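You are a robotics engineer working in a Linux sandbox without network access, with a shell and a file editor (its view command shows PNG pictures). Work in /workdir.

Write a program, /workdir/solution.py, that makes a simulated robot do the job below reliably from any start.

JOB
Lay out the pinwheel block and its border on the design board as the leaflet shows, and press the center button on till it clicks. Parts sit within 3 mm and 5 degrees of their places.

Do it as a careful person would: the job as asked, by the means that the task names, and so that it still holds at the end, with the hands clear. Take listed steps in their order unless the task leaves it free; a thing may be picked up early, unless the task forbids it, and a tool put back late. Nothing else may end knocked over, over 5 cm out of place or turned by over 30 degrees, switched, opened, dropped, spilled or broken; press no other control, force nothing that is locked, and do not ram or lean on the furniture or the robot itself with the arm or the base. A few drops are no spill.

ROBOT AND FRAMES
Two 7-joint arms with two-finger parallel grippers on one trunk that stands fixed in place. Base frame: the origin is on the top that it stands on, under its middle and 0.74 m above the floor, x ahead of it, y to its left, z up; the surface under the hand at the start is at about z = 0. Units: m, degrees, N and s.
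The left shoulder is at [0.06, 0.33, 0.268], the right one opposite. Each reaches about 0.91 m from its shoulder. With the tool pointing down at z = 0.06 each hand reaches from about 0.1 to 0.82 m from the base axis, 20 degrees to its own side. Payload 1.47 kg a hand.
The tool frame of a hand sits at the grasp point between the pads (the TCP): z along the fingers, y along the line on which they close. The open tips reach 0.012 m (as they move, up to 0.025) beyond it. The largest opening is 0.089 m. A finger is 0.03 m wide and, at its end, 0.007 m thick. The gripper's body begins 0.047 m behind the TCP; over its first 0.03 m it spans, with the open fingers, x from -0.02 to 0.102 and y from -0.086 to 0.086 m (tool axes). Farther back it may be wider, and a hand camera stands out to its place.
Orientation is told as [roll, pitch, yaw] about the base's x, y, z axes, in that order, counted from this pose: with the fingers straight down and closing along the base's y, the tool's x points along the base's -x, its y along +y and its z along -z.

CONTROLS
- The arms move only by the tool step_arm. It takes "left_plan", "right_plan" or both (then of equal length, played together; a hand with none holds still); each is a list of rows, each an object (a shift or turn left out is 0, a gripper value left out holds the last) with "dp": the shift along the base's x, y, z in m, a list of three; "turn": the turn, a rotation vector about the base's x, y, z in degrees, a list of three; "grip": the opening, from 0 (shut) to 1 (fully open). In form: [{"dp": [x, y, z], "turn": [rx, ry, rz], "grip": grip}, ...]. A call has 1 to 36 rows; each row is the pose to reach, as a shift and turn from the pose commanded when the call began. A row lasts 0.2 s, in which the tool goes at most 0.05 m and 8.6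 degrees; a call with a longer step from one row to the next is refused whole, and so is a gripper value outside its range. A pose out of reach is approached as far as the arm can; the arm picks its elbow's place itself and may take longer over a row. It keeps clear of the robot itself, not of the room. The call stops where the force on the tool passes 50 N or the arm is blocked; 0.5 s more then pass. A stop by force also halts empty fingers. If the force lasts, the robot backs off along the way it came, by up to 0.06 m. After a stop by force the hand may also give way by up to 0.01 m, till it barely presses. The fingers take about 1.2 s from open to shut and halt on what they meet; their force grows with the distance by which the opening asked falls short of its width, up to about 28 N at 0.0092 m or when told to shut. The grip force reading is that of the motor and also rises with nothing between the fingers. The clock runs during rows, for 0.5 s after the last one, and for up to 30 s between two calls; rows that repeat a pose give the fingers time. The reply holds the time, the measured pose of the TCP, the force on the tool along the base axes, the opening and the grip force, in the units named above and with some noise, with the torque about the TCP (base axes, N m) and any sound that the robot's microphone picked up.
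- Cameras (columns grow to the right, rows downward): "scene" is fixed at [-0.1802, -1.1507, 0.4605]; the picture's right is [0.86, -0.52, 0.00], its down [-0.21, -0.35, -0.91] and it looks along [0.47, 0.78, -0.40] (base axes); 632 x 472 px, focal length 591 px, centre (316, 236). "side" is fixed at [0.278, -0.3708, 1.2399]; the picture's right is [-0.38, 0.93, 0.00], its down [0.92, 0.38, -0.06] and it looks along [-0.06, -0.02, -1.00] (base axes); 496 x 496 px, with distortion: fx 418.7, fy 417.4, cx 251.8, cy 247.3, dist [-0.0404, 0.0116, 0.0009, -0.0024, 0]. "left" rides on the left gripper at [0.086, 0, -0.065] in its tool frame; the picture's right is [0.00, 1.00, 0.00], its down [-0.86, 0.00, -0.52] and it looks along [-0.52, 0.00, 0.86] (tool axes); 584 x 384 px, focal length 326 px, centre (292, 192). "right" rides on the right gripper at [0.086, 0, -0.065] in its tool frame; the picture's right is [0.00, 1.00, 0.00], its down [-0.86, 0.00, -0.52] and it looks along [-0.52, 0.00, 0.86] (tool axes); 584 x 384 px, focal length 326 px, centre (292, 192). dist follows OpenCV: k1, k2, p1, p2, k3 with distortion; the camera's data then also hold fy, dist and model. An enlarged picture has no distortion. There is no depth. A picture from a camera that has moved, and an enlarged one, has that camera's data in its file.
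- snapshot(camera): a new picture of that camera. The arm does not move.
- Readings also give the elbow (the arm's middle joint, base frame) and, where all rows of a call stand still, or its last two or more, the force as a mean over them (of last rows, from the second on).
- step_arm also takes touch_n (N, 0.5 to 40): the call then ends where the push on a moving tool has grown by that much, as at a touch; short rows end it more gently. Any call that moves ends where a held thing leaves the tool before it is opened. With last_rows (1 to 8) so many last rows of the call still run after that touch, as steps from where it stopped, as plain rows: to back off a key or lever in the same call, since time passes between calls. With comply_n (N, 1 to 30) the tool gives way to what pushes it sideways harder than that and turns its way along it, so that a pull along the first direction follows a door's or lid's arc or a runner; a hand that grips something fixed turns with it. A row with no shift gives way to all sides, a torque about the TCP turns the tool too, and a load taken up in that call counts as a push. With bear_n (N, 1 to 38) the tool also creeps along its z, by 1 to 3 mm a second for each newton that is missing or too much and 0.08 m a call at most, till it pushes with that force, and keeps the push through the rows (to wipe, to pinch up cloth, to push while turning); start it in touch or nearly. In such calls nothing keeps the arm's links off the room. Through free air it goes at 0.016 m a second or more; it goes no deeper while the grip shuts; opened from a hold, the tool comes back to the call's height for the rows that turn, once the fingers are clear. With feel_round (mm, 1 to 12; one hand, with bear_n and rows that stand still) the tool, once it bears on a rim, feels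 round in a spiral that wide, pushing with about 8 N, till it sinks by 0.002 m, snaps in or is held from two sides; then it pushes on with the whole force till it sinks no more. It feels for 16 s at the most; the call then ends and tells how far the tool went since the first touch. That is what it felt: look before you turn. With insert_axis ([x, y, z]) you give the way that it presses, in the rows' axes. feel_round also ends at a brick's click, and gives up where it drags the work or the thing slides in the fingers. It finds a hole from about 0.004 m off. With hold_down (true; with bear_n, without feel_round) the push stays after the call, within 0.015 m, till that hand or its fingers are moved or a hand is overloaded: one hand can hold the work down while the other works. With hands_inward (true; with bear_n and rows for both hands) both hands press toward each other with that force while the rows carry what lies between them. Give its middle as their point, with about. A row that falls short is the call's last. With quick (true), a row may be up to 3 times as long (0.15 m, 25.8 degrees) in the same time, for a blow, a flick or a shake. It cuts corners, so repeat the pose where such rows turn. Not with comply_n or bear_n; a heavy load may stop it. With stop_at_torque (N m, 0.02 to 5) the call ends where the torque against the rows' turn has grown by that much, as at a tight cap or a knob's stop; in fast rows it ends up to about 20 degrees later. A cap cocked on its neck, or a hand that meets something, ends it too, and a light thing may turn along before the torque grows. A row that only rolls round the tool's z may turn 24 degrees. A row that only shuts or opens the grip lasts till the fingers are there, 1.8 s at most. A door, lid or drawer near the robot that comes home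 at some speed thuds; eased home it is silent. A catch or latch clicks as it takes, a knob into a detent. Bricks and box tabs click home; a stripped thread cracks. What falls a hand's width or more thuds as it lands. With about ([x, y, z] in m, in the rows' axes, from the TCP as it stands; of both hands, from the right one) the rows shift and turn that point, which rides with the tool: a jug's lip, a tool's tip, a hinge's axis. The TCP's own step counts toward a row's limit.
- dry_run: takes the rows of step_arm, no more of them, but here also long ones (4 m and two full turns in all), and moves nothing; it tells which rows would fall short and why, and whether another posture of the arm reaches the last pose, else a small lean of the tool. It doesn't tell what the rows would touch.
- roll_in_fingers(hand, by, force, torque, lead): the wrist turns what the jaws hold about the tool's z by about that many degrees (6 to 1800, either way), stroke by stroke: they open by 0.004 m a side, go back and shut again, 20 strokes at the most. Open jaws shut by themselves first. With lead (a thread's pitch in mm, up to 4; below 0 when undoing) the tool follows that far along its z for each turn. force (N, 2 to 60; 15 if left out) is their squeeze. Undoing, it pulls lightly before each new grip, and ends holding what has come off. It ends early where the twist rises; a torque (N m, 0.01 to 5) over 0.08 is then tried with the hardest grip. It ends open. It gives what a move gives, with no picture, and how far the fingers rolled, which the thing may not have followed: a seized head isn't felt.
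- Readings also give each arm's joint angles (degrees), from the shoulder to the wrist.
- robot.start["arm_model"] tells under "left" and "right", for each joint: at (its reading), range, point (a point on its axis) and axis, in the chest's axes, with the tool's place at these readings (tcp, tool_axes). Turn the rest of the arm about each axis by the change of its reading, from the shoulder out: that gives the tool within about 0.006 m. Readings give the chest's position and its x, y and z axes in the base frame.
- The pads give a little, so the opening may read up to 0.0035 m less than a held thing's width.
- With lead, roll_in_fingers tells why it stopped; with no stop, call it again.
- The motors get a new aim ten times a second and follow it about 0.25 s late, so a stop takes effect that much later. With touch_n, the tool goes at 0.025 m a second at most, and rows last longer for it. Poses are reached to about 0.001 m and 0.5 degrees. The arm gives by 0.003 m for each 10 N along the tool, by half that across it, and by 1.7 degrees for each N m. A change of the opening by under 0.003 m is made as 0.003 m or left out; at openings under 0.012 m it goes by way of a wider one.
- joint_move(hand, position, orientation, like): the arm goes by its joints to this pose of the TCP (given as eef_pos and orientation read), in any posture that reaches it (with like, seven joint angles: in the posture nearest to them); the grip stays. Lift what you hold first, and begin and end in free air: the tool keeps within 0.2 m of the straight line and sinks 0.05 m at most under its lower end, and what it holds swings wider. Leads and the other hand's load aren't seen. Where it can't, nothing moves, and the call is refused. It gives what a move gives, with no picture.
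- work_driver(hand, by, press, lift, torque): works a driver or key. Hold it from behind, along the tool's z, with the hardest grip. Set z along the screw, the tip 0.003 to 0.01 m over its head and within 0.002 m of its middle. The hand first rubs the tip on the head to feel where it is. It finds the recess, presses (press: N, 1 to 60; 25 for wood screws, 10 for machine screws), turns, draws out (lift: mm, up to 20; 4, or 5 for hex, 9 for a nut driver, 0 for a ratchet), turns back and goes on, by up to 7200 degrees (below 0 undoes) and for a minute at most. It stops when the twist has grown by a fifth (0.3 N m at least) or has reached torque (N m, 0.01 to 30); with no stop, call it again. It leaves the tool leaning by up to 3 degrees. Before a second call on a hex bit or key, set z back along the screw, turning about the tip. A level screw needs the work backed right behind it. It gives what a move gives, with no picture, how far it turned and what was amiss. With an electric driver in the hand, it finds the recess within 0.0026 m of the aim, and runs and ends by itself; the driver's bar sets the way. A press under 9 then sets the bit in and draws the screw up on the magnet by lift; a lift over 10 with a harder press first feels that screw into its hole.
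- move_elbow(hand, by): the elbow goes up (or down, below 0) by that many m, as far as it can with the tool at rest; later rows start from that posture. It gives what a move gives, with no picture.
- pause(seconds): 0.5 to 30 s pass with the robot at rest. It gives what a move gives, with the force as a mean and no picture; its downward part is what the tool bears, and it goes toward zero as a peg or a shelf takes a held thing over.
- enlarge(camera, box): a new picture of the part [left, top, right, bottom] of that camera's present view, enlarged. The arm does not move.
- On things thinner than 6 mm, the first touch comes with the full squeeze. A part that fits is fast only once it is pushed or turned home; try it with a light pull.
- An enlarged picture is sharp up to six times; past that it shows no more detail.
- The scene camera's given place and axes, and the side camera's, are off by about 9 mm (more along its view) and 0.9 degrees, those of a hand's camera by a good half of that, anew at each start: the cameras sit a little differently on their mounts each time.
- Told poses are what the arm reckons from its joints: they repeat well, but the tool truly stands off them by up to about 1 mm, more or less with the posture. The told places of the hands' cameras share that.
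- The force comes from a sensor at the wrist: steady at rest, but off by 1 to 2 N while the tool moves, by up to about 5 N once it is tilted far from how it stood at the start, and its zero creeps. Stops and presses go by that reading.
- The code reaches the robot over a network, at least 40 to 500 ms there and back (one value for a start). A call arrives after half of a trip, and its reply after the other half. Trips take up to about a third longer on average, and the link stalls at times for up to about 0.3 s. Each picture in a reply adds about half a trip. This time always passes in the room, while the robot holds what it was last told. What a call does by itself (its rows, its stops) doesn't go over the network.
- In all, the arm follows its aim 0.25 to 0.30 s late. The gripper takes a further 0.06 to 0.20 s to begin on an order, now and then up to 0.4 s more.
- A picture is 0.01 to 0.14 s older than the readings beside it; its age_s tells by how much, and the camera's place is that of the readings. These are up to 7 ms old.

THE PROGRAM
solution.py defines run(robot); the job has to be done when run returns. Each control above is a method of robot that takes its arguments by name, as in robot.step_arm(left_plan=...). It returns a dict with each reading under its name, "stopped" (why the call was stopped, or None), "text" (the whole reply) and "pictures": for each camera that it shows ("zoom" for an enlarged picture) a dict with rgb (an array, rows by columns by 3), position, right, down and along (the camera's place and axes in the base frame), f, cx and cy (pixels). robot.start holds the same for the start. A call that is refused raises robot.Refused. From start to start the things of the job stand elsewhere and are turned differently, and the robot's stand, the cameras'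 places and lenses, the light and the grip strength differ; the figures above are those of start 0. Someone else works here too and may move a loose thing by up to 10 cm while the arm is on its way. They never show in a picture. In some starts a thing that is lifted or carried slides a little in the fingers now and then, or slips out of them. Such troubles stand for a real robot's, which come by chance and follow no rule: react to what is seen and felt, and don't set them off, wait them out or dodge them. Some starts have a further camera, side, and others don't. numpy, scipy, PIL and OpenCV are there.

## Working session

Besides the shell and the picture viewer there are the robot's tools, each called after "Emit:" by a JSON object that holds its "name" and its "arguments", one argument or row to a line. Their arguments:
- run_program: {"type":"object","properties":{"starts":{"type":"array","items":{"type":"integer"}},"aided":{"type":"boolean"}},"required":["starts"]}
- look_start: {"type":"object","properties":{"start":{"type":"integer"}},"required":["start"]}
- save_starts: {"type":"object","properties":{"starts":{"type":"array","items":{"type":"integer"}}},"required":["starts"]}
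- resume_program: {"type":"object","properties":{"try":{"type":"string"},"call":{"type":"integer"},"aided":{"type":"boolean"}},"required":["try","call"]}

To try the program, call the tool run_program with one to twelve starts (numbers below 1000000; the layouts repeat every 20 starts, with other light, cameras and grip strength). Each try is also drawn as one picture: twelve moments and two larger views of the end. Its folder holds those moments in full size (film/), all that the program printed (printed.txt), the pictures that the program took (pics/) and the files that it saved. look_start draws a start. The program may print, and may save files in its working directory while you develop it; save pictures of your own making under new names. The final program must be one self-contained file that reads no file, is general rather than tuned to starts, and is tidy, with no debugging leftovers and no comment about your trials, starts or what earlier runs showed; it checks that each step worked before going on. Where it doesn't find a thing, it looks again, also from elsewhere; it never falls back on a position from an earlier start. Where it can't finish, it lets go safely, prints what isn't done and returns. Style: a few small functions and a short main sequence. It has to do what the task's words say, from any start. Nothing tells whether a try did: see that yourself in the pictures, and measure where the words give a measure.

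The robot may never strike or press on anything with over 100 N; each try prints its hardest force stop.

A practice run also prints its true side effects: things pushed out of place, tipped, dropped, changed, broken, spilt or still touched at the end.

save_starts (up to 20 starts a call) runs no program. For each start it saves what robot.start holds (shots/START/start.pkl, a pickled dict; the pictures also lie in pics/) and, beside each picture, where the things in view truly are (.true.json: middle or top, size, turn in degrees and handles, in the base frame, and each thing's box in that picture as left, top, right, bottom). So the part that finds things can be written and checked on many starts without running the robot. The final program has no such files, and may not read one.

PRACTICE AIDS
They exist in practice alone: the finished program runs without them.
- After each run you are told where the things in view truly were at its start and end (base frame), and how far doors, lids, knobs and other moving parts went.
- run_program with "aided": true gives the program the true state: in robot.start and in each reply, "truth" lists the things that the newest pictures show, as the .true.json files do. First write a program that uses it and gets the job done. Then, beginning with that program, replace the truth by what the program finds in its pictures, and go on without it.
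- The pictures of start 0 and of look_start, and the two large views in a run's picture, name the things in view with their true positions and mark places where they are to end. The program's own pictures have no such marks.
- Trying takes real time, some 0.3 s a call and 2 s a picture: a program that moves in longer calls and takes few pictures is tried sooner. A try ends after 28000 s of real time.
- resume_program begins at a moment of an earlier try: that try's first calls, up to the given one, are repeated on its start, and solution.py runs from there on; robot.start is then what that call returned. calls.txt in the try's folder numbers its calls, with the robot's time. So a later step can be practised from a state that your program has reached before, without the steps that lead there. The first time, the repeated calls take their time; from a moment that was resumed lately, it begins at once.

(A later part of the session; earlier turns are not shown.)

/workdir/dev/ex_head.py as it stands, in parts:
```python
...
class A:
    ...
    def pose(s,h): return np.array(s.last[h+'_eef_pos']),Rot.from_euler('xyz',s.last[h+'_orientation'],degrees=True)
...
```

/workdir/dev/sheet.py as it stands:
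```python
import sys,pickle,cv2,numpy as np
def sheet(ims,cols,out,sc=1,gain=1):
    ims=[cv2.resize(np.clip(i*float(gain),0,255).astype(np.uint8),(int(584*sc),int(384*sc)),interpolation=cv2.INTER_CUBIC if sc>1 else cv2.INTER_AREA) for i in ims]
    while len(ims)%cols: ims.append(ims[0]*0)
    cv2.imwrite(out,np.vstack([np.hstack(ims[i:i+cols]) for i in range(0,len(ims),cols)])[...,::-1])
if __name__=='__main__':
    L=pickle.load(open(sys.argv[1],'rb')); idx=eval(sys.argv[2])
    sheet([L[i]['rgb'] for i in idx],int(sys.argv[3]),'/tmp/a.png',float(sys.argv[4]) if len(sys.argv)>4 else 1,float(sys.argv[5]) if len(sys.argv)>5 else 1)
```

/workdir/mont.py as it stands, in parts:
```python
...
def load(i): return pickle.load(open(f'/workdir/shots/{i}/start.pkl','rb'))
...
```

Emit:
{"name": "run_program", "arguments": {
  "starts": [13]
}}

```text
start 13: the program crashed; ended at 67 s after 58 calls; force stops 0; side effects: pw corner2 is still touched; picture: runs/004_start13/film.png
truly, at the start (base frame, m): design board middle [0.3, 0.02, 0.014], turned -87.0 degrees; red triangle patch middle [0.323, 0.233, 0.012], turned -93.0 degrees; red triangle patch middle [0.306, 0.263, 0.012], turned 90.0 degrees; red triangle patch middle [0.438, 0.232, 0.012], turned -87.0 degrees; red triangle patch middle [0.446, 0.263, 0.012], turned 90.0 degrees; black triangle patch middle [0.302, -0.197, 0.012], turned -88.0 degrees; black triangle patch middle [0.135, -0.203, 0.012], turned 179.0 degrees; black triangle patch middle [0.627, -0.308, 0.012], turned 154.0 degrees; black triangle patch middle [0.404, -0.23, 0.012], turned 94.0 degrees; orange border strip middle [0.323, 0.34, 0.012], turned -88.0 degrees; orange border strip middle [0.215, 0.458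, 0.012], turned -52.0 degrees; orange border strip middle [0.214, -0.311, 0.012], turned -105.0 degrees; orange border strip middle [0.247, -0.416, 0.012], turned -88.0 degrees; black corner square middle [0.39, 0.532, 0.012], turned 145.0 degrees; black corner square middle [0.632, 0.396, 0.012], turned 92.0 degrees; black corner square middle [0.507, -0.26, 0.012], turned 165.0 degrees
truly, at the end (base frame, m): design board middle [0.3, 0.02, 0.014], turned -87.0 degrees; red triangle patch middle [0.323, 0.233, 0.012], turned -93.0 degrees; red triangle patch middle [0.306, 0.263, 0.012], turned 90.0 degrees; red triangle patch middle [0.438, 0.232, 0.012], turned -87.0 degrees; red triangle patch middle [0.446, 0.263, 0.012], turned 90.0 degrees; black triangle patch middle [0.302, -0.197, 0.012], turned -88.0 degrees; black triangle patch middle [0.135, -0.203, 0.012], turned 179.0 degrees; black triangle patch middle [0.627, -0.308, 0.012], turned 154.0 degrees; black triangle patch middle [0.404, -0.23, 0.012], turned 94.0 degrees; orange border strip middle [0.323, 0.34, 0.012], turned -88.0 degrees; orange border strip middle [0.215, 0.458, 0.012], turned -52.0 degrees; orange border strip middle [0.214, -0.311, 0.012], turned -105.0 degrees; orange border strip middle [0.247, -0.416, 0.012], turned -88.0 degrees; black corner square middle [0.39, 0.532, 0.012], turned 145.0 degrees; black corner square middle [0.632, 0.396, 0.012], turned 92.0 degrees; black corner square middle [0.422, -0.1, 0.215], turned 166.0 degrees
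.27 0.02 0.07] -> [0.279, -0.1061, 0.1196] [-0.1, 0.2, -0.2] F [-0.3, 0.0, -0.1] w 0.0888 0.1 t 34.9 None
go right [0.3  0.02 0.18] -> [0.279, -0.1061, 0.1196] [-0.1, 0.2, -0.2] F [-0.3, 0.1, 0.0] w 0.0888 0.2 t 38.5 None
go right [0.3  0.02 0.18] -> [0.3005, 0.0205, 0.1802] [0.2, 0.0, 45.1] F [-0.2, -0.2, -0.1] w 0.0888 0.1 t 41.5 None
go right [0.3  0.02 0.18] -> [0.3005, 0.0201, 0.1801] [-0.1, -0.1, 17.8] F [-0.2, 0.1, -0.2] w 0.0888 0.1 t 44.0 None
go right [0.3  0.02 0.18] -> [0.3004, 0.0201, 0.1801] [0.0, -0.1, 17.9] F [-0.2, 0.2, -0.2] w 0.0888 0.1 t 45.8 None
go right [ 0.3  -0.08  0.1 ] -> [0.3, -0.0199, 0.1488] [0.0, 0.0, 10.8] F [0.0, 0.1, 0.0] w 0.0888 0.0 t 47.7 None
go right [ 0.507 -0.26   0.1  ] -> [0.5072, -0.2596, 0.0995] [0.1, -0.2, 0.2] F [-0.2, 0.1, -0.3] w 0.0356 0.1 t 51.3 None
go right [ 0.507 -0.26   0.036] -> [0.5068, -0.2605, 0.0359] [-0.1, 0.3, -0.3] F [0.0, -0.5, 0.0] w 0.0356 0.1 t 52.8 None
grip 0 [0.5068, -0.2603, 0.0362] F [-0.1, -0.5, 0.0] w 0.0144 27.7 t 55.2 None
go right [ 0.507 -0.26   0.1  ] -> [0.5068, -0.2599, 0.1003] [-0.1, 0.0, 0.2] F [0.1, -0.3, -0.5] w 0.0144 28.0 t 57.5 None
go right [ 0.42 -0.12  0.24] -> [0.4192, -0.1198, 0.2397] [-0.1, 0.0, -0.2] F [0.2, -0.3, -0.7] w 0.0144 28.0 t 60.0 None
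go right [ 0.42 -0.1   0.24] -> [0.4211, -0.0998, 0.2401] [0.0, 0.0, 0.2] F [-0.2, 0.0, -0.6] w 0.0144 27.7 t 61.4 None
go left [0.42 0.25 0.2 ] -> [0.4154, 0.2583, 0.2101] [-0.1, 0.1, -72.5] F [-0.1, 0.1, 0.3] w 0.0888 0.1 t 64.7 None
go left [0.42 0.1  0.17] -> [0.4145, 0.2554, 0.2102] [-0.2, -0.6, -72.6] F [-0.1, 0.0, 0.3] w 0.0888 0.0 t 65.8 None
Traceback (most recent call last):
  File "solution.py", line 55, in run
    aim(a,'left',[0.42,-0.10,0.21],0.08)
    ~~~^^^^^^^^^^^^^^^^^^^^^^^^^^^^^^^^^
  File "solution.py", line 28, in aim
    a.shot(h,box,tag)
    ~~~~~~^^^^^^^^^^^
  File "solution.py", line 21, in shot
    r=s.r.snapshot(camera=h) if box is None else s.r.enlarge(camera=h,box=box)
                                                 ~~~~~~~~~~~^^^^^^^^^^^^^^^^^^
Refused: 545 is not a number from 0 to 384
```

```bash
cd /workdir; cut -c1-130 runs/004_start13/printed.txt | head -16; python3 dev/sheet.py runs/004_start13/log.pkl "[1,2,3,4,6,7,8,9,10]" 3 1 1.7
```

```text
go left [0.4  0.3  0.25] -> [0.3999, 0.3005, 0.2501] [0.0, -0.2, -0.1] F [0.0, 0.0, 0.1] w 0.0888 0.1 t 2.6 None
go right [ 0.4  -0.25  0.2 ] -> [0.3991, -0.2508, 0.1999] [-0.1, 0.0, 0.0] F [0.2, -0.2, -0.3] w 0.0888 0.1 t 4.5 None
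go right [ 0.33  -0.197  0.08 ] -> [0.3306, -0.1968, 0.0797] [0.0, 0.0, 0.0] F [0.0, 0.3, 0.2] w 0.0888 0.1 t 7.2 None
go right [ 0.26  -0.197  0.1  ] -> [0.26, -0.1967, 0.1005] [0.0, -0.1, 0.0] F [0.2, 0.1, -0.2] w 0.0888 0.1 t 9.9 None
go right [ 0.44 -0.26  0.08] -> [0.44, -0.2601, 0.0798] [0.0, 0.1, 0.0] F [0.3, 0.1, 0.0] w 0.0888 0.0 t 13.2 None
go right [ 0.52 -0.26  0.08] -> [0.5202, -0.2597, 0.0797] [0.0, 0.1, 0.0] F [-0.3, 0.1, -0.1] w 0.0888 0.0 t 16.2 None
go right [ 0.58 -0.22  0.07] -> [0.5803, -0.2201, 0.0702] [0.0, 0.0, 0.0] F [0.0, -0.1, 0.4] w 0.0888 0.1 t 19.1 None
go right [ 0.4  -0.22  0.12] -> [0.3997, -0.2204, 0.1198] [0.0, 0.0, 0.0] F [0.1, -0.1, 0.1] w 0.0888 0.2 t 23.2 None
go right [ 0.36 -0.26  0.07] -> [0.3813, -0.239, 0.0966] [-0.1, -16.3, 0.2] F [-0.4, 0.4, 0.0] w 0.0888 0.0 t 24.8 None
go right [ 0.36 -0.26  0.12] -> [0.3603, -0.2592, 0.1206] [0.3, -0.1, -0.1] F [0.1, 0.0, -0.5] w 0.0888 0.0 t 29.5 None
go right [ 0.25 -0.05  0.12] -> [0.2786, -0.1059, 0.1193] [-0.2, 0.0, -0.1] F [-0.1, 0.0, 0.0] w 0.0888 0.1 t 31.4 None
go right [0.28 0.02 0.06] -> [0.2789, -0.1061, 0.1196] [-0.1, 0.2, -0.2] F [-0.3, 0.0, -0.2] w 0.0888 0.1 t 32.6 None
go right [0.27 0.02 0.07] -> [0.279, -0.1061, 0.1196] [-0.1, 0.2, -0.2] F [-0.3, 0.0, -0.1] w 0.0888 0.1 t 34.9 None
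go right [0.3  0.02 0.18] -> [0.279, -0.1061, 0.1196] [-0.1, 0.2, -0.2] F [-0.3, 0.1, 0.0] w 0.0888 0.2 t 38.5 None
go right [0.3  0.02 0.18] -> [0.3005, 0.0205, 0.1802] [0.2, 0.0, 45.1] F [-0.2, -0.2, -0.1] w 0.0888 0.1 t 41.5 None
go right [0.3  0.02 0.18] -> [0.3005, 0.0201, 0.1801] [-0.1, -0.1, 17.8] F [-0.2, 0.1, -0.2] w 0.0888 0.1 t 44.0 None
```

View /tmp/a.png

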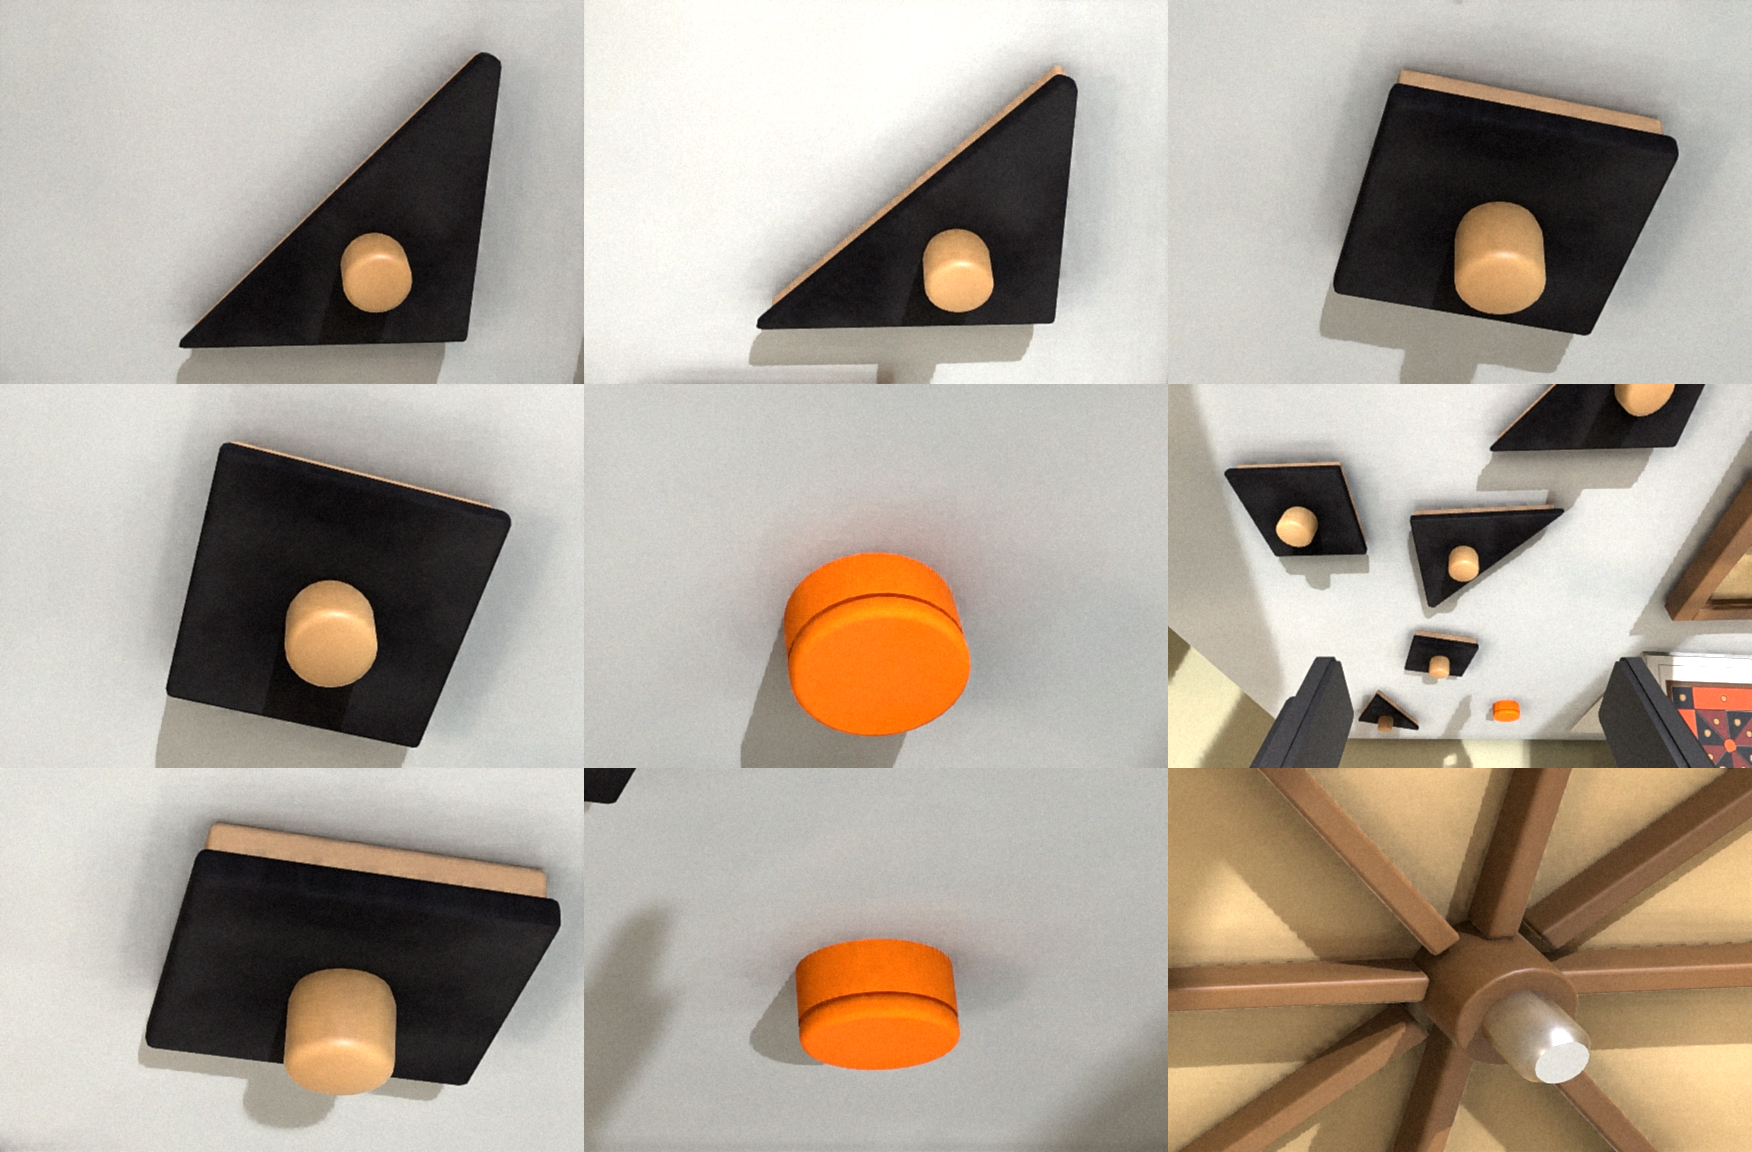

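```bash
cd /workdir; cat > /tmp/c.py <<'E'
import pickle,cv2,numpy as np,sys
sys.path.insert(0,'/workdir'); from mont import load
L=pickle.load(open('runs/003_start13/log.pkl','rb'))
ims=[L[24]['rgb'],load(1)['pictures']['left']['rgb'],load(9)['pictures']['left']['rgb']]
rows=[]
for im in ims:
    l=np.log(im.astype(np.float32)+4)
    a=np.clip((l[...,0]-l[...,1])*300+40,0,255); b=np.clip((l[...,1]-l[...,2])*300+40,0,255)
    rows.append(np.hstack([im[...,::-1],cv2.cvtColor(a.astype(np.uint8),8),cv2.cvtColor(b.astype(np.uint8),8)]))
cv2.imwrite('/tmp/a.png',np.vstack(rows))
print(L[24]['rgb'][120,60:100].T)
E
python3 /tmp/c.py
```

```text
[[143 144 145 145 143 144 144 145 144 145 146 146 146 146 145 145 146 146
  146 145 145 146 146 147 148 147 146 146 146 147 147 147 146 146 145 145
  146 147 148 146]
 [120 120 122 122 120 122 121 122 122 122 123 123 124 123 122 122 123 123
  123 122 122 123 123 124 124 124 123 123 124 124 124 125 125 124 122 123
  123 124 125 123]
 [ 87  88  89  89  88  89  89  90  89  90  91  91  91  91  91  90  91  91
   91  89  90  91  90  92  92  92  91  91  91  92  91  92  92  92  90  91
   91  92  92  92]]
```

View /tmp/a.png

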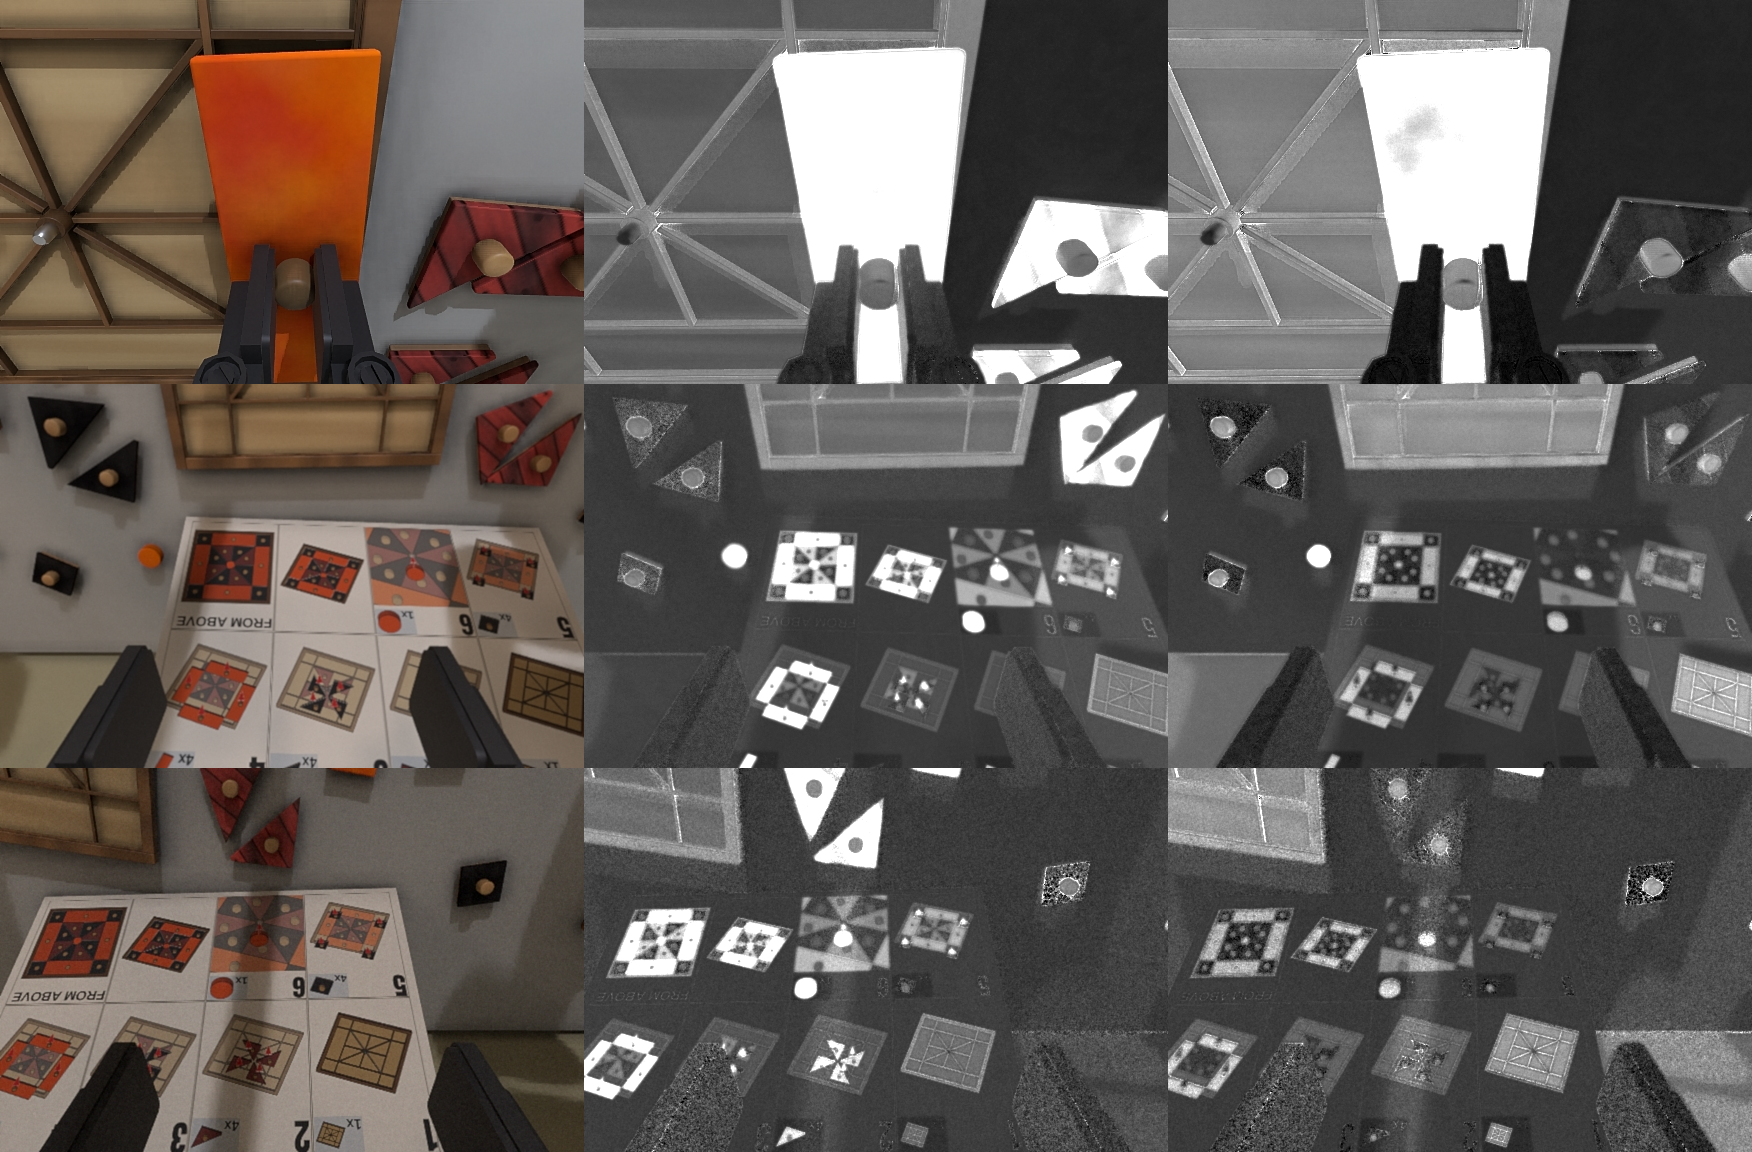

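```bash
cd /workdir; cat > dev/geo.py <<'E'
import pickle,cv2,numpy as np
from scipy.spatial.transform import Rotation as Rot
from scipy.optimize import least_squares
from scipy.ndimage import map_coordinates,gaussian_filter1d
def cam(p,c):
    R=np.array([p['right'],p['down'],p['along']]).T; u,_,v=np.linalg.svd(R); R=u@v
    return p['position']+R@c[:3],R@Rot.from_rotvec(c[3:]).as_matrix()
def proj(p,C,R,X):
    d=(X-C)@R; return np.stack([p['cx']+p['f']*d[:,0]/d[:,2],p['cy']+p['f']*d[:,1]/d[:,2]],1)
def rz(a): return np.array([[np.cos(a),-np.sin(a),0],[np.sin(a),np.cos(a),0],[0,0,1]])
def edge(A,B,off,n,m=0.12):
    A,B=np.array(A,float),np.array(B,float); t=(B-A)/np.linalg.norm(B-A); N=np.array([t[1],-t[0]])
    s=np.linspace(m,1-m,n)[:,None]; P=A+s*(B-A)+off*N
    return P,np.tile(N,(n,1))
def sil(P,N,zt,zb,r,rb,pose,C):
    R=rz(pose[2]); P=np.c_[P,np.zeros(len(P))]@R.T+[pose[0],pose[1],pose[3] if len(pose)>3 else 0]; N=np.c_[N,np.zeros(len(P))]@R.T
    d=((C-P)*N).sum(1); near=d>0
    z=np.where(near,zb+rb,zt-r); rr=np.where(near,rb,r); h=C[2]-z-P[:,2]; L=np.hypot(d,h)
    X=P+N*(rr*(h/L-1))[:,None]; X[:,2]+=z-rr*d/L
    return X,N,near
def board(g):
    a,b,hw,c,zf,zr,zt=g[:7]; out=[]
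    for k in range(4):
        R=rz(k*np.pi/2)[:2,:2]
        for poly in ([(0,0),(a,a),(a,0)],[(0,0),(0,a),(a,a)],[(a,-a),(a,a),(b,a),(b,-a)],[(a,a),(a,b),(b,b),(b,a)]):
            for i in range(len(poly)):
                A,B=poly[i],poly[(i+1)%len(poly)]
                outer=(A[0]==b and B[0]==b) or (A[1]==b and B[1]==b)
                P,N=edge(A,B,hw,10,0.2); out.append(np.c_[P@R.T,N@R.T,np.tile([zr,zf,0.0004,0,1 if outer else 0],(10,1))])
        P,N=edge((c,-c),(c,c),0,40,0.03); out.append(np.c_[P@R.T,N@R.T,np.tile([zt,g[7],0.0008,0,2],(40,1))])
    return np.vstack(out)
def measure(p,sig,uv,nn,L):
    s=np.arange(-L-2,L+2.01,0.5); tt=np.c_[-nn[:,1],nn[:,0]]
    prof=0
    for o in (-2,0,2):
        q=uv[:,None]+s[None,:,None]*nn[:,None]+o*tt[:,None]-0.5
        prof=prof+map_coordinates(sig,[q[...,1],q[...,0]],order=1,mode='nearest')/3
    g=gaussian_filter1d(prof,1.6,axis=1,order=1)*2; w=g*np.exp(-(s/L)**2*0.7)
    i=np.clip(w[:,3:-3].argmax(1)+3,1,len(s)-2); r=np.arange(len(i)); y0,y1,y2=g[r,i-1],g[r,i],g[r,i+1]
    d=s[i]+0.5*np.clip((y0-y2)/(2*(y0-2*y1+y2)-1e-9),-1,1)
    return d,y1/np.maximum(prof[r,i],5)
def finger_free(p,uv):
    u=(uv[:,0]-p['cx'])/p['f']*326.4; v=(uv[:,1]-p['cy'])/p['f']*326.4+192
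    return ~((v>262)&(abs(u)>105)&(abs(u)<170+(v-262)*0.8))&(uv>6).all(1)&(uv<[578,378]).all(1)
if __name__=='__main__':
    A=pickle.load(open('runs/003_start13/log.pkl','rb')); B=pickle.load(open('runs/004_start13/log.pkl','rb'))
    pics=[(0,A[i]) for i in range(0,14)]+[(1,B[i]) for i in (13,14,15,16,17)]
    n=len(pics)
    x=np.r_[0.0765,0.1275,0.001,0.139,0.008,0.012,0.016,0, 0.3,0.02,np.radians(3),np.zeros(12),np.zeros(3*n)]
    def pred(x,j):
        h,p=pics[j]; C,R=cam(p,x[11+6*h:17+6*h]); C=C+x[23+3*j:26+3*j]; g=x[:8].copy(); g[7]=0; M=board(g)
        X,N,near=sil(M[:,:2],M[:,2:4],M[:,4],M[:,5],M[:,6],M[:,7],x[8:11],C)
        uv=proj(p,C,R,X); T=proj(p,C,R,X+1e-3*np.cross([0,0,1],N))-uv; nn=np.c_[-T[:,1],T[:,0]]; nn/=np.linalg.norm(nn,axis=1)[:,None]
        o=proj(p,C,R,X+1e-3*N)-uv; sc=(o*nn).sum(1); nn*=np.sign(sc)[:,None]
        return uv,nn,abs(sc),(M[:,8]!=1)|near,M[:,8]
    for it,Lmm in enumerate([9,6,4,3,2,1.2,1,1]):
        D=[]
        for j,(h,p) in enumerate(pics):
            uv,nn,sc,ok,ty=pred(x,j); ok&=finger_free(p,uv)
            if it<3 and p['f']>400: ok&=False
            if ok.sum()==0: D.append(None); continue
            im=p['rgb'].astype(np.float32); L=max(2.5,Lmm*np.median(sc[ok]))
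            d,st=measure(p,im[...,1],uv,nn,L); d2,st2=measure(p,im[...,2],uv,nn,L); d=np.where(ty==2,d2,d); st=np.where(ty==2,st2,st)
            ok&=st>0.05; D.append((ok,(uv+d[:,None]*nn)[ok],nn[ok],sc[ok]))
        x0=x.copy()
        def res(y,parts=False):
            r=[(((pred(y,j)[0][d[0]]-d[1])*d[2]).sum(1)/d[3]) for j,d in enumerate(D) if d is not None]
            if parts: return r
            return np.r_[np.concatenate(r),(y[:8]-x0[:8])*(1e5 if it<3 else 100),y[23:]*2e3]
        x=least_squares(res,x,loss='cauchy',f_scale=max(0.2,Lmm/8),x_scale=1e-3,max_nfev=5).x
        print(it,np.round(x[:10]*1e3,2),np.degrees(x[10]).round(2),np.median(abs(res(x))).round(3),flush=True)
    print(np.round(x[11:23]*1e3,2)); print(np.round(x[23:]*1e3,2).reshape(-1,3).T); print([np.median(abs(r)).round(2) for r in res(x,True)])
    np.save('/tmp/x.npy',x)
    ims=[]
    for j in (8,10,11,7):
        p=pics[j][1]; im=cv2.resize(np.clip(p['rgb']*1.6,0,255).astype(np.uint8),None,fx=1.5,fy=1.5,interpolation=cv2.INTER_CUBIC); uv,nn,sc,ok,ty=pred(x,j)
        for q in uv[ok&finger_free(p,uv)]: cv2.circle(im,(int(q[0]*1.5*16-8),int(q[1]*1.5*16-8)),16,(0,255,255),-1,cv2.LINE_AA,4)
        ims.append(im)
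    cv2.imwrite('/tmp/a.png',np.vstack([np.hstack(ims[:2]),np.hstack(ims[2:])])[...,::-1])
E
time python3 dev/geo.py
```

```text
0 [ 76.48 127.5    1.   139.02   8.01  12.    16.01  -0.   300.76  21.09] 2.98 1.619
1 [ 76.46 127.5    1.06 139.02   8.    12.01  16.01   0.   300.04  22.56] 2.97 1.274
2 [ 76.45 127.5    1.06 139.02   8.01  12.    16.01   0.   300.28  21.05] 2.92 0.878
3 [ 75.79 126.8    2.27 138.87   9.7   11.19  15.04   0.   300.01  21.5 ] 2.93 0.603
4 [ 76.38 126.97   1.72 139.16   8.82  11.6   15.06   0.   299.96  21.46] 2.86 0.428
5 [ 76.38 126.97   1.72 139.16   8.82  11.6   15.06   0.   299.96  21.46] 2.86 0.405
6 [ 76.38 126.97   1.72 139.16   8.82  11.6   15.06   0.   299.96  21.46] 2.86 0.405
7 [ 76.38 126.97   1.72 139.16   8.82  11.6   15.06   0.   299.96  21.46] 2.86 0.405
[ 0.27 -3.08  0.62 -1.43  4.17  0.15 -3.49 -4.65 -2.72  1.06 -1.43 -1.5 ]
[[ 0.05 -1.17  0.23  0.08 -0.85  1.31  1.04  0.99  0.43  0.07  0.81 -0.12
  -0.66 -0.33 -0.16  0.46 -0.07 -0.09 -1.21]
 [-0.02 -0.51 -0.06  1.78  1.32 -0.19  0.14  0.81  0.6  -0.02  0.18  0.03
  -0.02 -0.01  1.02 -2.29 -1.06 -1.09 -0.98]
 [-1.56 -0.99 -0.91  0.16 -0.5   0.24  0.31  0.26  0.77  0.06 -0.31 -0.02
   0.22 -0.05 -0.9   0.08  0.04  0.15  0.37]]
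[np.float64(0.56), np.float64(0.65), np.float64(0.46), np.float64(0.19), np.float64(0.87), np.float64(0.25), np.float64(0.33), np.float64(0.67), np.float64(0.39), np.float64(0.14), np.float64(0.39), np.float64(0.73), np.float64(0.29), np.float64(0.31), np.float64(0.57), np.float64(1.22), np.float64(0.23), np.float64(0.24), np.float64(0.46)]
real	0m51.416s
user	0m53.145s
sys	0m0.455s
```

View /tmp/a.png

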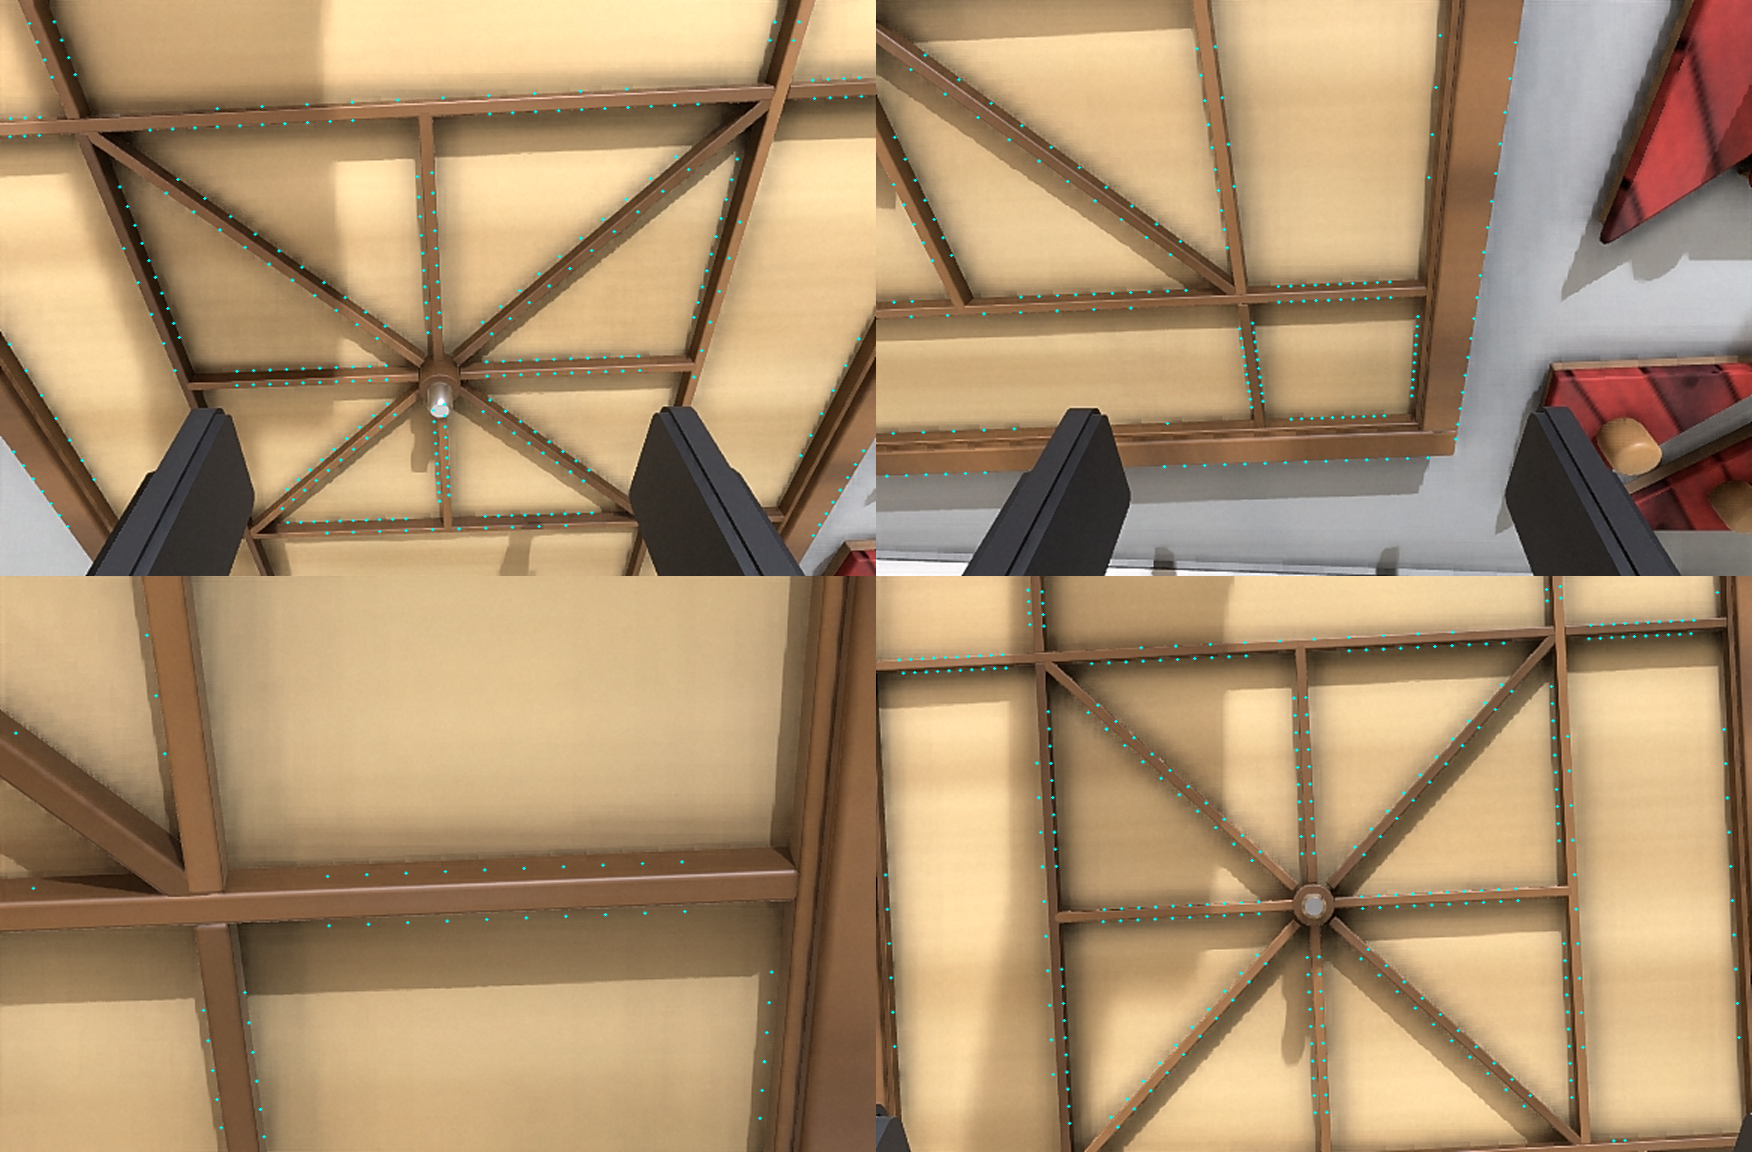

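```bash
cd /workdir; python3 - <<'E'
s=open('dev/geo.py').read()
s=s.replace("x=least_squares(res,x,loss='cauchy',f_scale=max(0.2,Lmm/8),x_scale=1e-3,max_nfev=5).x","x=gn(res,x,max(0.2,Lmm/4),8+3*n)")
s=s.replace("if __name__","""def gn(res,x,sc,nprior):
    r=res(x); J=np.stack([(res(x+1e-6*e)-r)/1e-6 for e in np.eye(len(x))],1); d=0*x
    for _ in range(15):
        w=1/(1+((r+J@d)/sc)**2); w[len(w)-nprior:]=1; d=-np.linalg.solve(J.T@(J*w[:,None])+1e-3*np.eye(len(x)),J.T@(w*r))
    return x+d
if __name__""")
s=s.replace("[9,6,4,3,2,1.2,1,1]","[10,8,5,3,3,2,1.5,1.2,1,1]").replace("it<3","it<4").replace("0.0765,0.1275,0.001,","0.0765,0.1275,0.0012,")
open('dev/geo.py','w').write(s)
E
time python3 dev/geo.py
```

```text
0 [ 76.46 127.51   1.2  139.01   8.02  11.98  16.     0.   299.18  20.24] 2.83 0.699
1 [ 76.43 127.51   1.26 139.03   8.03  11.97  16.     0.   299.21  20.31] 2.87 0.548
2 [ 76.41 127.52   1.3  139.03   8.04  11.96  15.99   0.   299.09  20.37] 2.9 0.436
3 [ 76.41 127.52   1.34 139.03   8.05  11.96  15.99   0.   299.06  20.44] 2.92 0.342
4 [ 76.1  127.03   1.84 139.13   7.88  10.36  14.03   0.   299.02  20.35] 2.87 0.254
5 [ 76.03 126.89   1.74 138.94   8.73  12.24  14.95   0.   298.99  20.46] 2.88 0.183
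6 [ 75.99 126.84   1.67 138.85   9.21  13.08  15.49   0.   298.97  20.51] 2.89 0.157
7 [ 76.   126.83   1.65 138.83   9.51  13.45  15.8    0.   298.96  20.53] 2.91 0.148
8 [ 76.02 126.85   1.64 138.85   9.68  13.62  15.96   0.   298.94  20.57] 2.94 0.144
9 [ 76.02 126.86   1.64 138.86   9.79  13.73  16.06   0.   298.94  20.58] 2.94 0.143
[-1.64 -3.04 -0.23 -0.88  7.14 -0.22 -5.16 -5.14 -3.73  2.08 -0.56 -2.31]
[[-0.49 -0.65 -0.31  0.23  0.05  0.44  0.05  0.12  0.44  0.18  0.19  0.14
   0.21 -0.12  0.16 -0.3  -0.09 -0.07 -0.18]
 [-0.29 -0.62 -0.41  0.1   0.12  0.2   0.03  0.03  0.3   0.14  0.24  0.18
   0.11 -0.01 -0.52  0.6  -0.03 -0.03 -0.15]
 [-0.41 -0.36 -0.37  0.01  0.13  0.08  0.2  -0.07  0.23  0.16  0.14  0.08
   0.16 -0.04 -0.2  -0.04  0.12  0.13 -0.  ]]
[np.float64(0.18), np.float64(0.13), np.float64(0.13), np.float64(0.15), np.float64(0.15), np.float64(0.13), np.float64(0.16), np.float64(0.16), np.float64(0.13), np.float64(0.27), np.float64(0.11), np.float64(0.17), np.float64(0.1), np.float64(1.14), np.float64(0.13), np.float64(0.15), np.float64(0.13), np.float64(0.13), np.float64(0.16)]
real	0m39.737s
user	0m40.580s
sys	0m0.157s
```

```bash
cd /workdir; cat > dev/geo2.py <<'E'
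import sys; sys.path.insert(0,'dev')
from geo import *
A=pickle.load(open('runs/003_start13/log.pkl','rb')); B=pickle.load(open('runs/004_start13/log.pkl','rb'))
X=np.load('/tmp/x.npy'); cal=X[17:23]
def circ(cx,cy,r,n=40):
    t=np.arange(n)*2*np.pi/n; N=np.c_[np.cos(t),np.sin(t)]; return N*r+[cx,cy],N
def rows(P,N,zt,zb,r,rb,ty): return np.c_[P,N,np.tile([zt,zb,r,rb,ty],(len(P),1))]
def poly(pl,off,*a): return [rows(*edge(pl[i],pl[(i+1)%len(pl)],off,20,0.15),*a) for i in range(len(pl))]
def square(g):
    h=0.0255; pl=[(h,-h),(h,h),(-h,h),(-h,-h)]
    return np.vstack(poly(pl,-g[0],g[1],g[2],0.001,0.001,0)+poly(pl,-g[3],0,0,0.0,0.0005,1)+[rows(*circ(0,0,g[4]),g[5],g[1],0.0015,0,2)])
def tri(g):
    pl=[(0,0),(.076,.076),(0,.076)]
    return np.vstack(poly(pl,-g[0],g[1],g[2],0.001,0.001,0)+poly(pl,-g[3],0,0,0.0,0.0005,1)+[rows(*circ(g[6],g[7],g[4]),g[5],g[1],0.0015,0,2)])
def button(g): return rows(*circ(0,0,g[0],80),g[1],0,0.0015,0.0,3)
def post(g): return np.vstack([rows(*circ(0,0,g[0],30),g[1],g[1],0.0,0.0,4)])
def fit(model,g,pose,pics,name,fix=()):
    ng=len(g); n=len(pics); x=np.r_[g,pose,np.zeros(3*n)]
    def pred(x,j):
        p=pics[j]; C,R=cam(p,cal); C=C+x[ng+3+3*j:ng+6+3*j]; M=model(x[:ng])
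        X,N,near=sil(M[:,:2],M[:,2:4],M[:,4],M[:,5],M[:,6],M[:,7],x[ng:ng+3],C)
        uv=proj(p,C,R,X); T=proj(p,C,R,X+1e-3*np.cross([0,0,1],N))-uv; nn=np.c_[-T[:,1],T[:,0]]; nn/=np.linalg.norm(nn,axis=1)[:,None]
        o=proj(p,C,R,X+1e-3*N)-uv; sc=(o*nn).sum(1); nn*=np.sign(sc)[:,None]
        return uv,nn,abs(sc),(M[:,8]!=1)|(((C-X)*N).sum(1)>0.7*C[2]),M[:,8]
    for it,Lmm in enumerate([6,5,3,3,2,1.5,1.2,1,1,0.7]):
        D=[]
        for j,p in enumerate(pics):
            uv,nn,sc,ok,ty=pred(x,j); im=p['rgb'].astype(np.float32); L=max(2.5,Lmm*np.median(sc[ok])); d=0*sc; st=0*sc
            for t,sig in enumerate([np.minimum(im[...,0],80),255+im[...,2]-im[...,0],255-im[...,0],255+im[...,2]-im[...,0]]):
                a,b=measure(p,sig,uv,nn,L); d[ty==t]=a[ty==t]; st[ty==t]=b[ty==t]
            ok&=st>0.01
            if it<3: ok&=(ty==0)|(ty==3)
            D.append((ok,(uv+d[:,None]*nn)[ok],nn[ok],sc[ok]))
        x0=x.copy()
        def res(y): return np.r_[np.concatenate([(((pred(y,j)[0][d[0]]-d[1])*d[2]).sum(1)/d[3]) for j,d in enumerate(D)]),(y[:ng]-x0[:ng])*(1e5 if it<3 else 100),y[ng+3:]*3e3]
        x=gn(res,x,max(0.15,Lmm/5),ng+3*n)
    print(name,np.round(x[:ng+2]*1e3,2),np.degrees(x[ng+2]).round(2),np.median(abs(res(x))).round(3))
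    for j,p in enumerate(pics):
        im=np.clip(p['rgb']*1.6,0,255).astype(np.uint8); uv,nn,sc,ok,ty=pred(x,j)
        for q in uv[ok]: cv2.circle(im,(int(q[0]*16-8),int(q[1]*16-8)),16,(0,255,255),-1,cv2.LINE_AA,4)
        ims.append(im)
    return x
ims=[]
fit(square,[0.0005,0.008,0.004,0.0025,0.0075,0.023],[0.507,-0.26,np.radians(165)],[B[3],B[4],B[8]],'square')
x=fit(tri,[0.0005,0.008,0.004,0.0025,0.0075,0.023,0.0235,0.0525],[0.263,-0.16,np.radians(-88)],[B[1],B[2]],'tri')
def hit(p,u,v,z):
    C,R=cam(p,cal); d=R@[(u-p['cx'])/p['f'],(v-p['cy'])/p['f'],1]; return C+d*(z-C[2])/d[2]
P=hit(B[6],294,275,0.012); fit(button,[0.014,0.014],[P[0],P[1],0],[B[6],B[9]],'button')
from sheet import sheet
sheet(ims,4,'/tmp/a.png',0.8)
# triangle tip
for u,v in ((480,53),(501,66),(181,343),(467,340)): print(((hit(B[1],u,v,0.006)-[x[8],x[9],0])@rz(x[10]))[:2]*1e3)
# post
p=B[10]; C,R=cam(p,cal)
for z in np.arange(0.010,0.029,0.001): print(round(z,3),proj(p,C,R,np.array([[X[8],X[9],z]])).round(0)[0],end='; ')
print('px/mm',p['f']/((np.array([X[8],X[9],0.022])-C)@R[:,2])/1e3)
E
python3 dev/geo2.py
```

```text
square [   0.8     9.18    4.58    1.78    6.82   22.18  507.31 -258.98] 165.41 0.042
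tri [   0.7     9.2     4.56    2.5     7.39   21.06   25.28   51.24  260.35
 -160.08] -88.26 0.034
button [  13.99   12.78  621.34 -194.5 ] -273.58 31.389
[4.59346183 5.65592157]
[3.90044206e-03 8.33420774e+00]
[73.76657462 75.45746272]
[-0.18133747 76.64229037]
0.01 [292. 201.]; 0.011 [297. 206.]; 0.012 [302. 211.]; 0.013 [307. 216.]; 0.014 [312. 221.]; 0.015 [318. 227.]; 0.016 [323. 232.]; 0.017 [328. 237.]; 0.018 [334. 243.]; 0.019 [339. 248.]; 0.02 [345. 253.]; 0.021 [350. 259.]; 0.022 [356. 264.]; 0.023 [362. 270.]; 0.024 [367. 276.]; 0.025 [373. 281.]; 0.026 [379. 287.]; 0.027 [385. 293.]; 0.028 [391. 299.]; 0.029 [397. 305.]; px/mm 9.88128631922473
```

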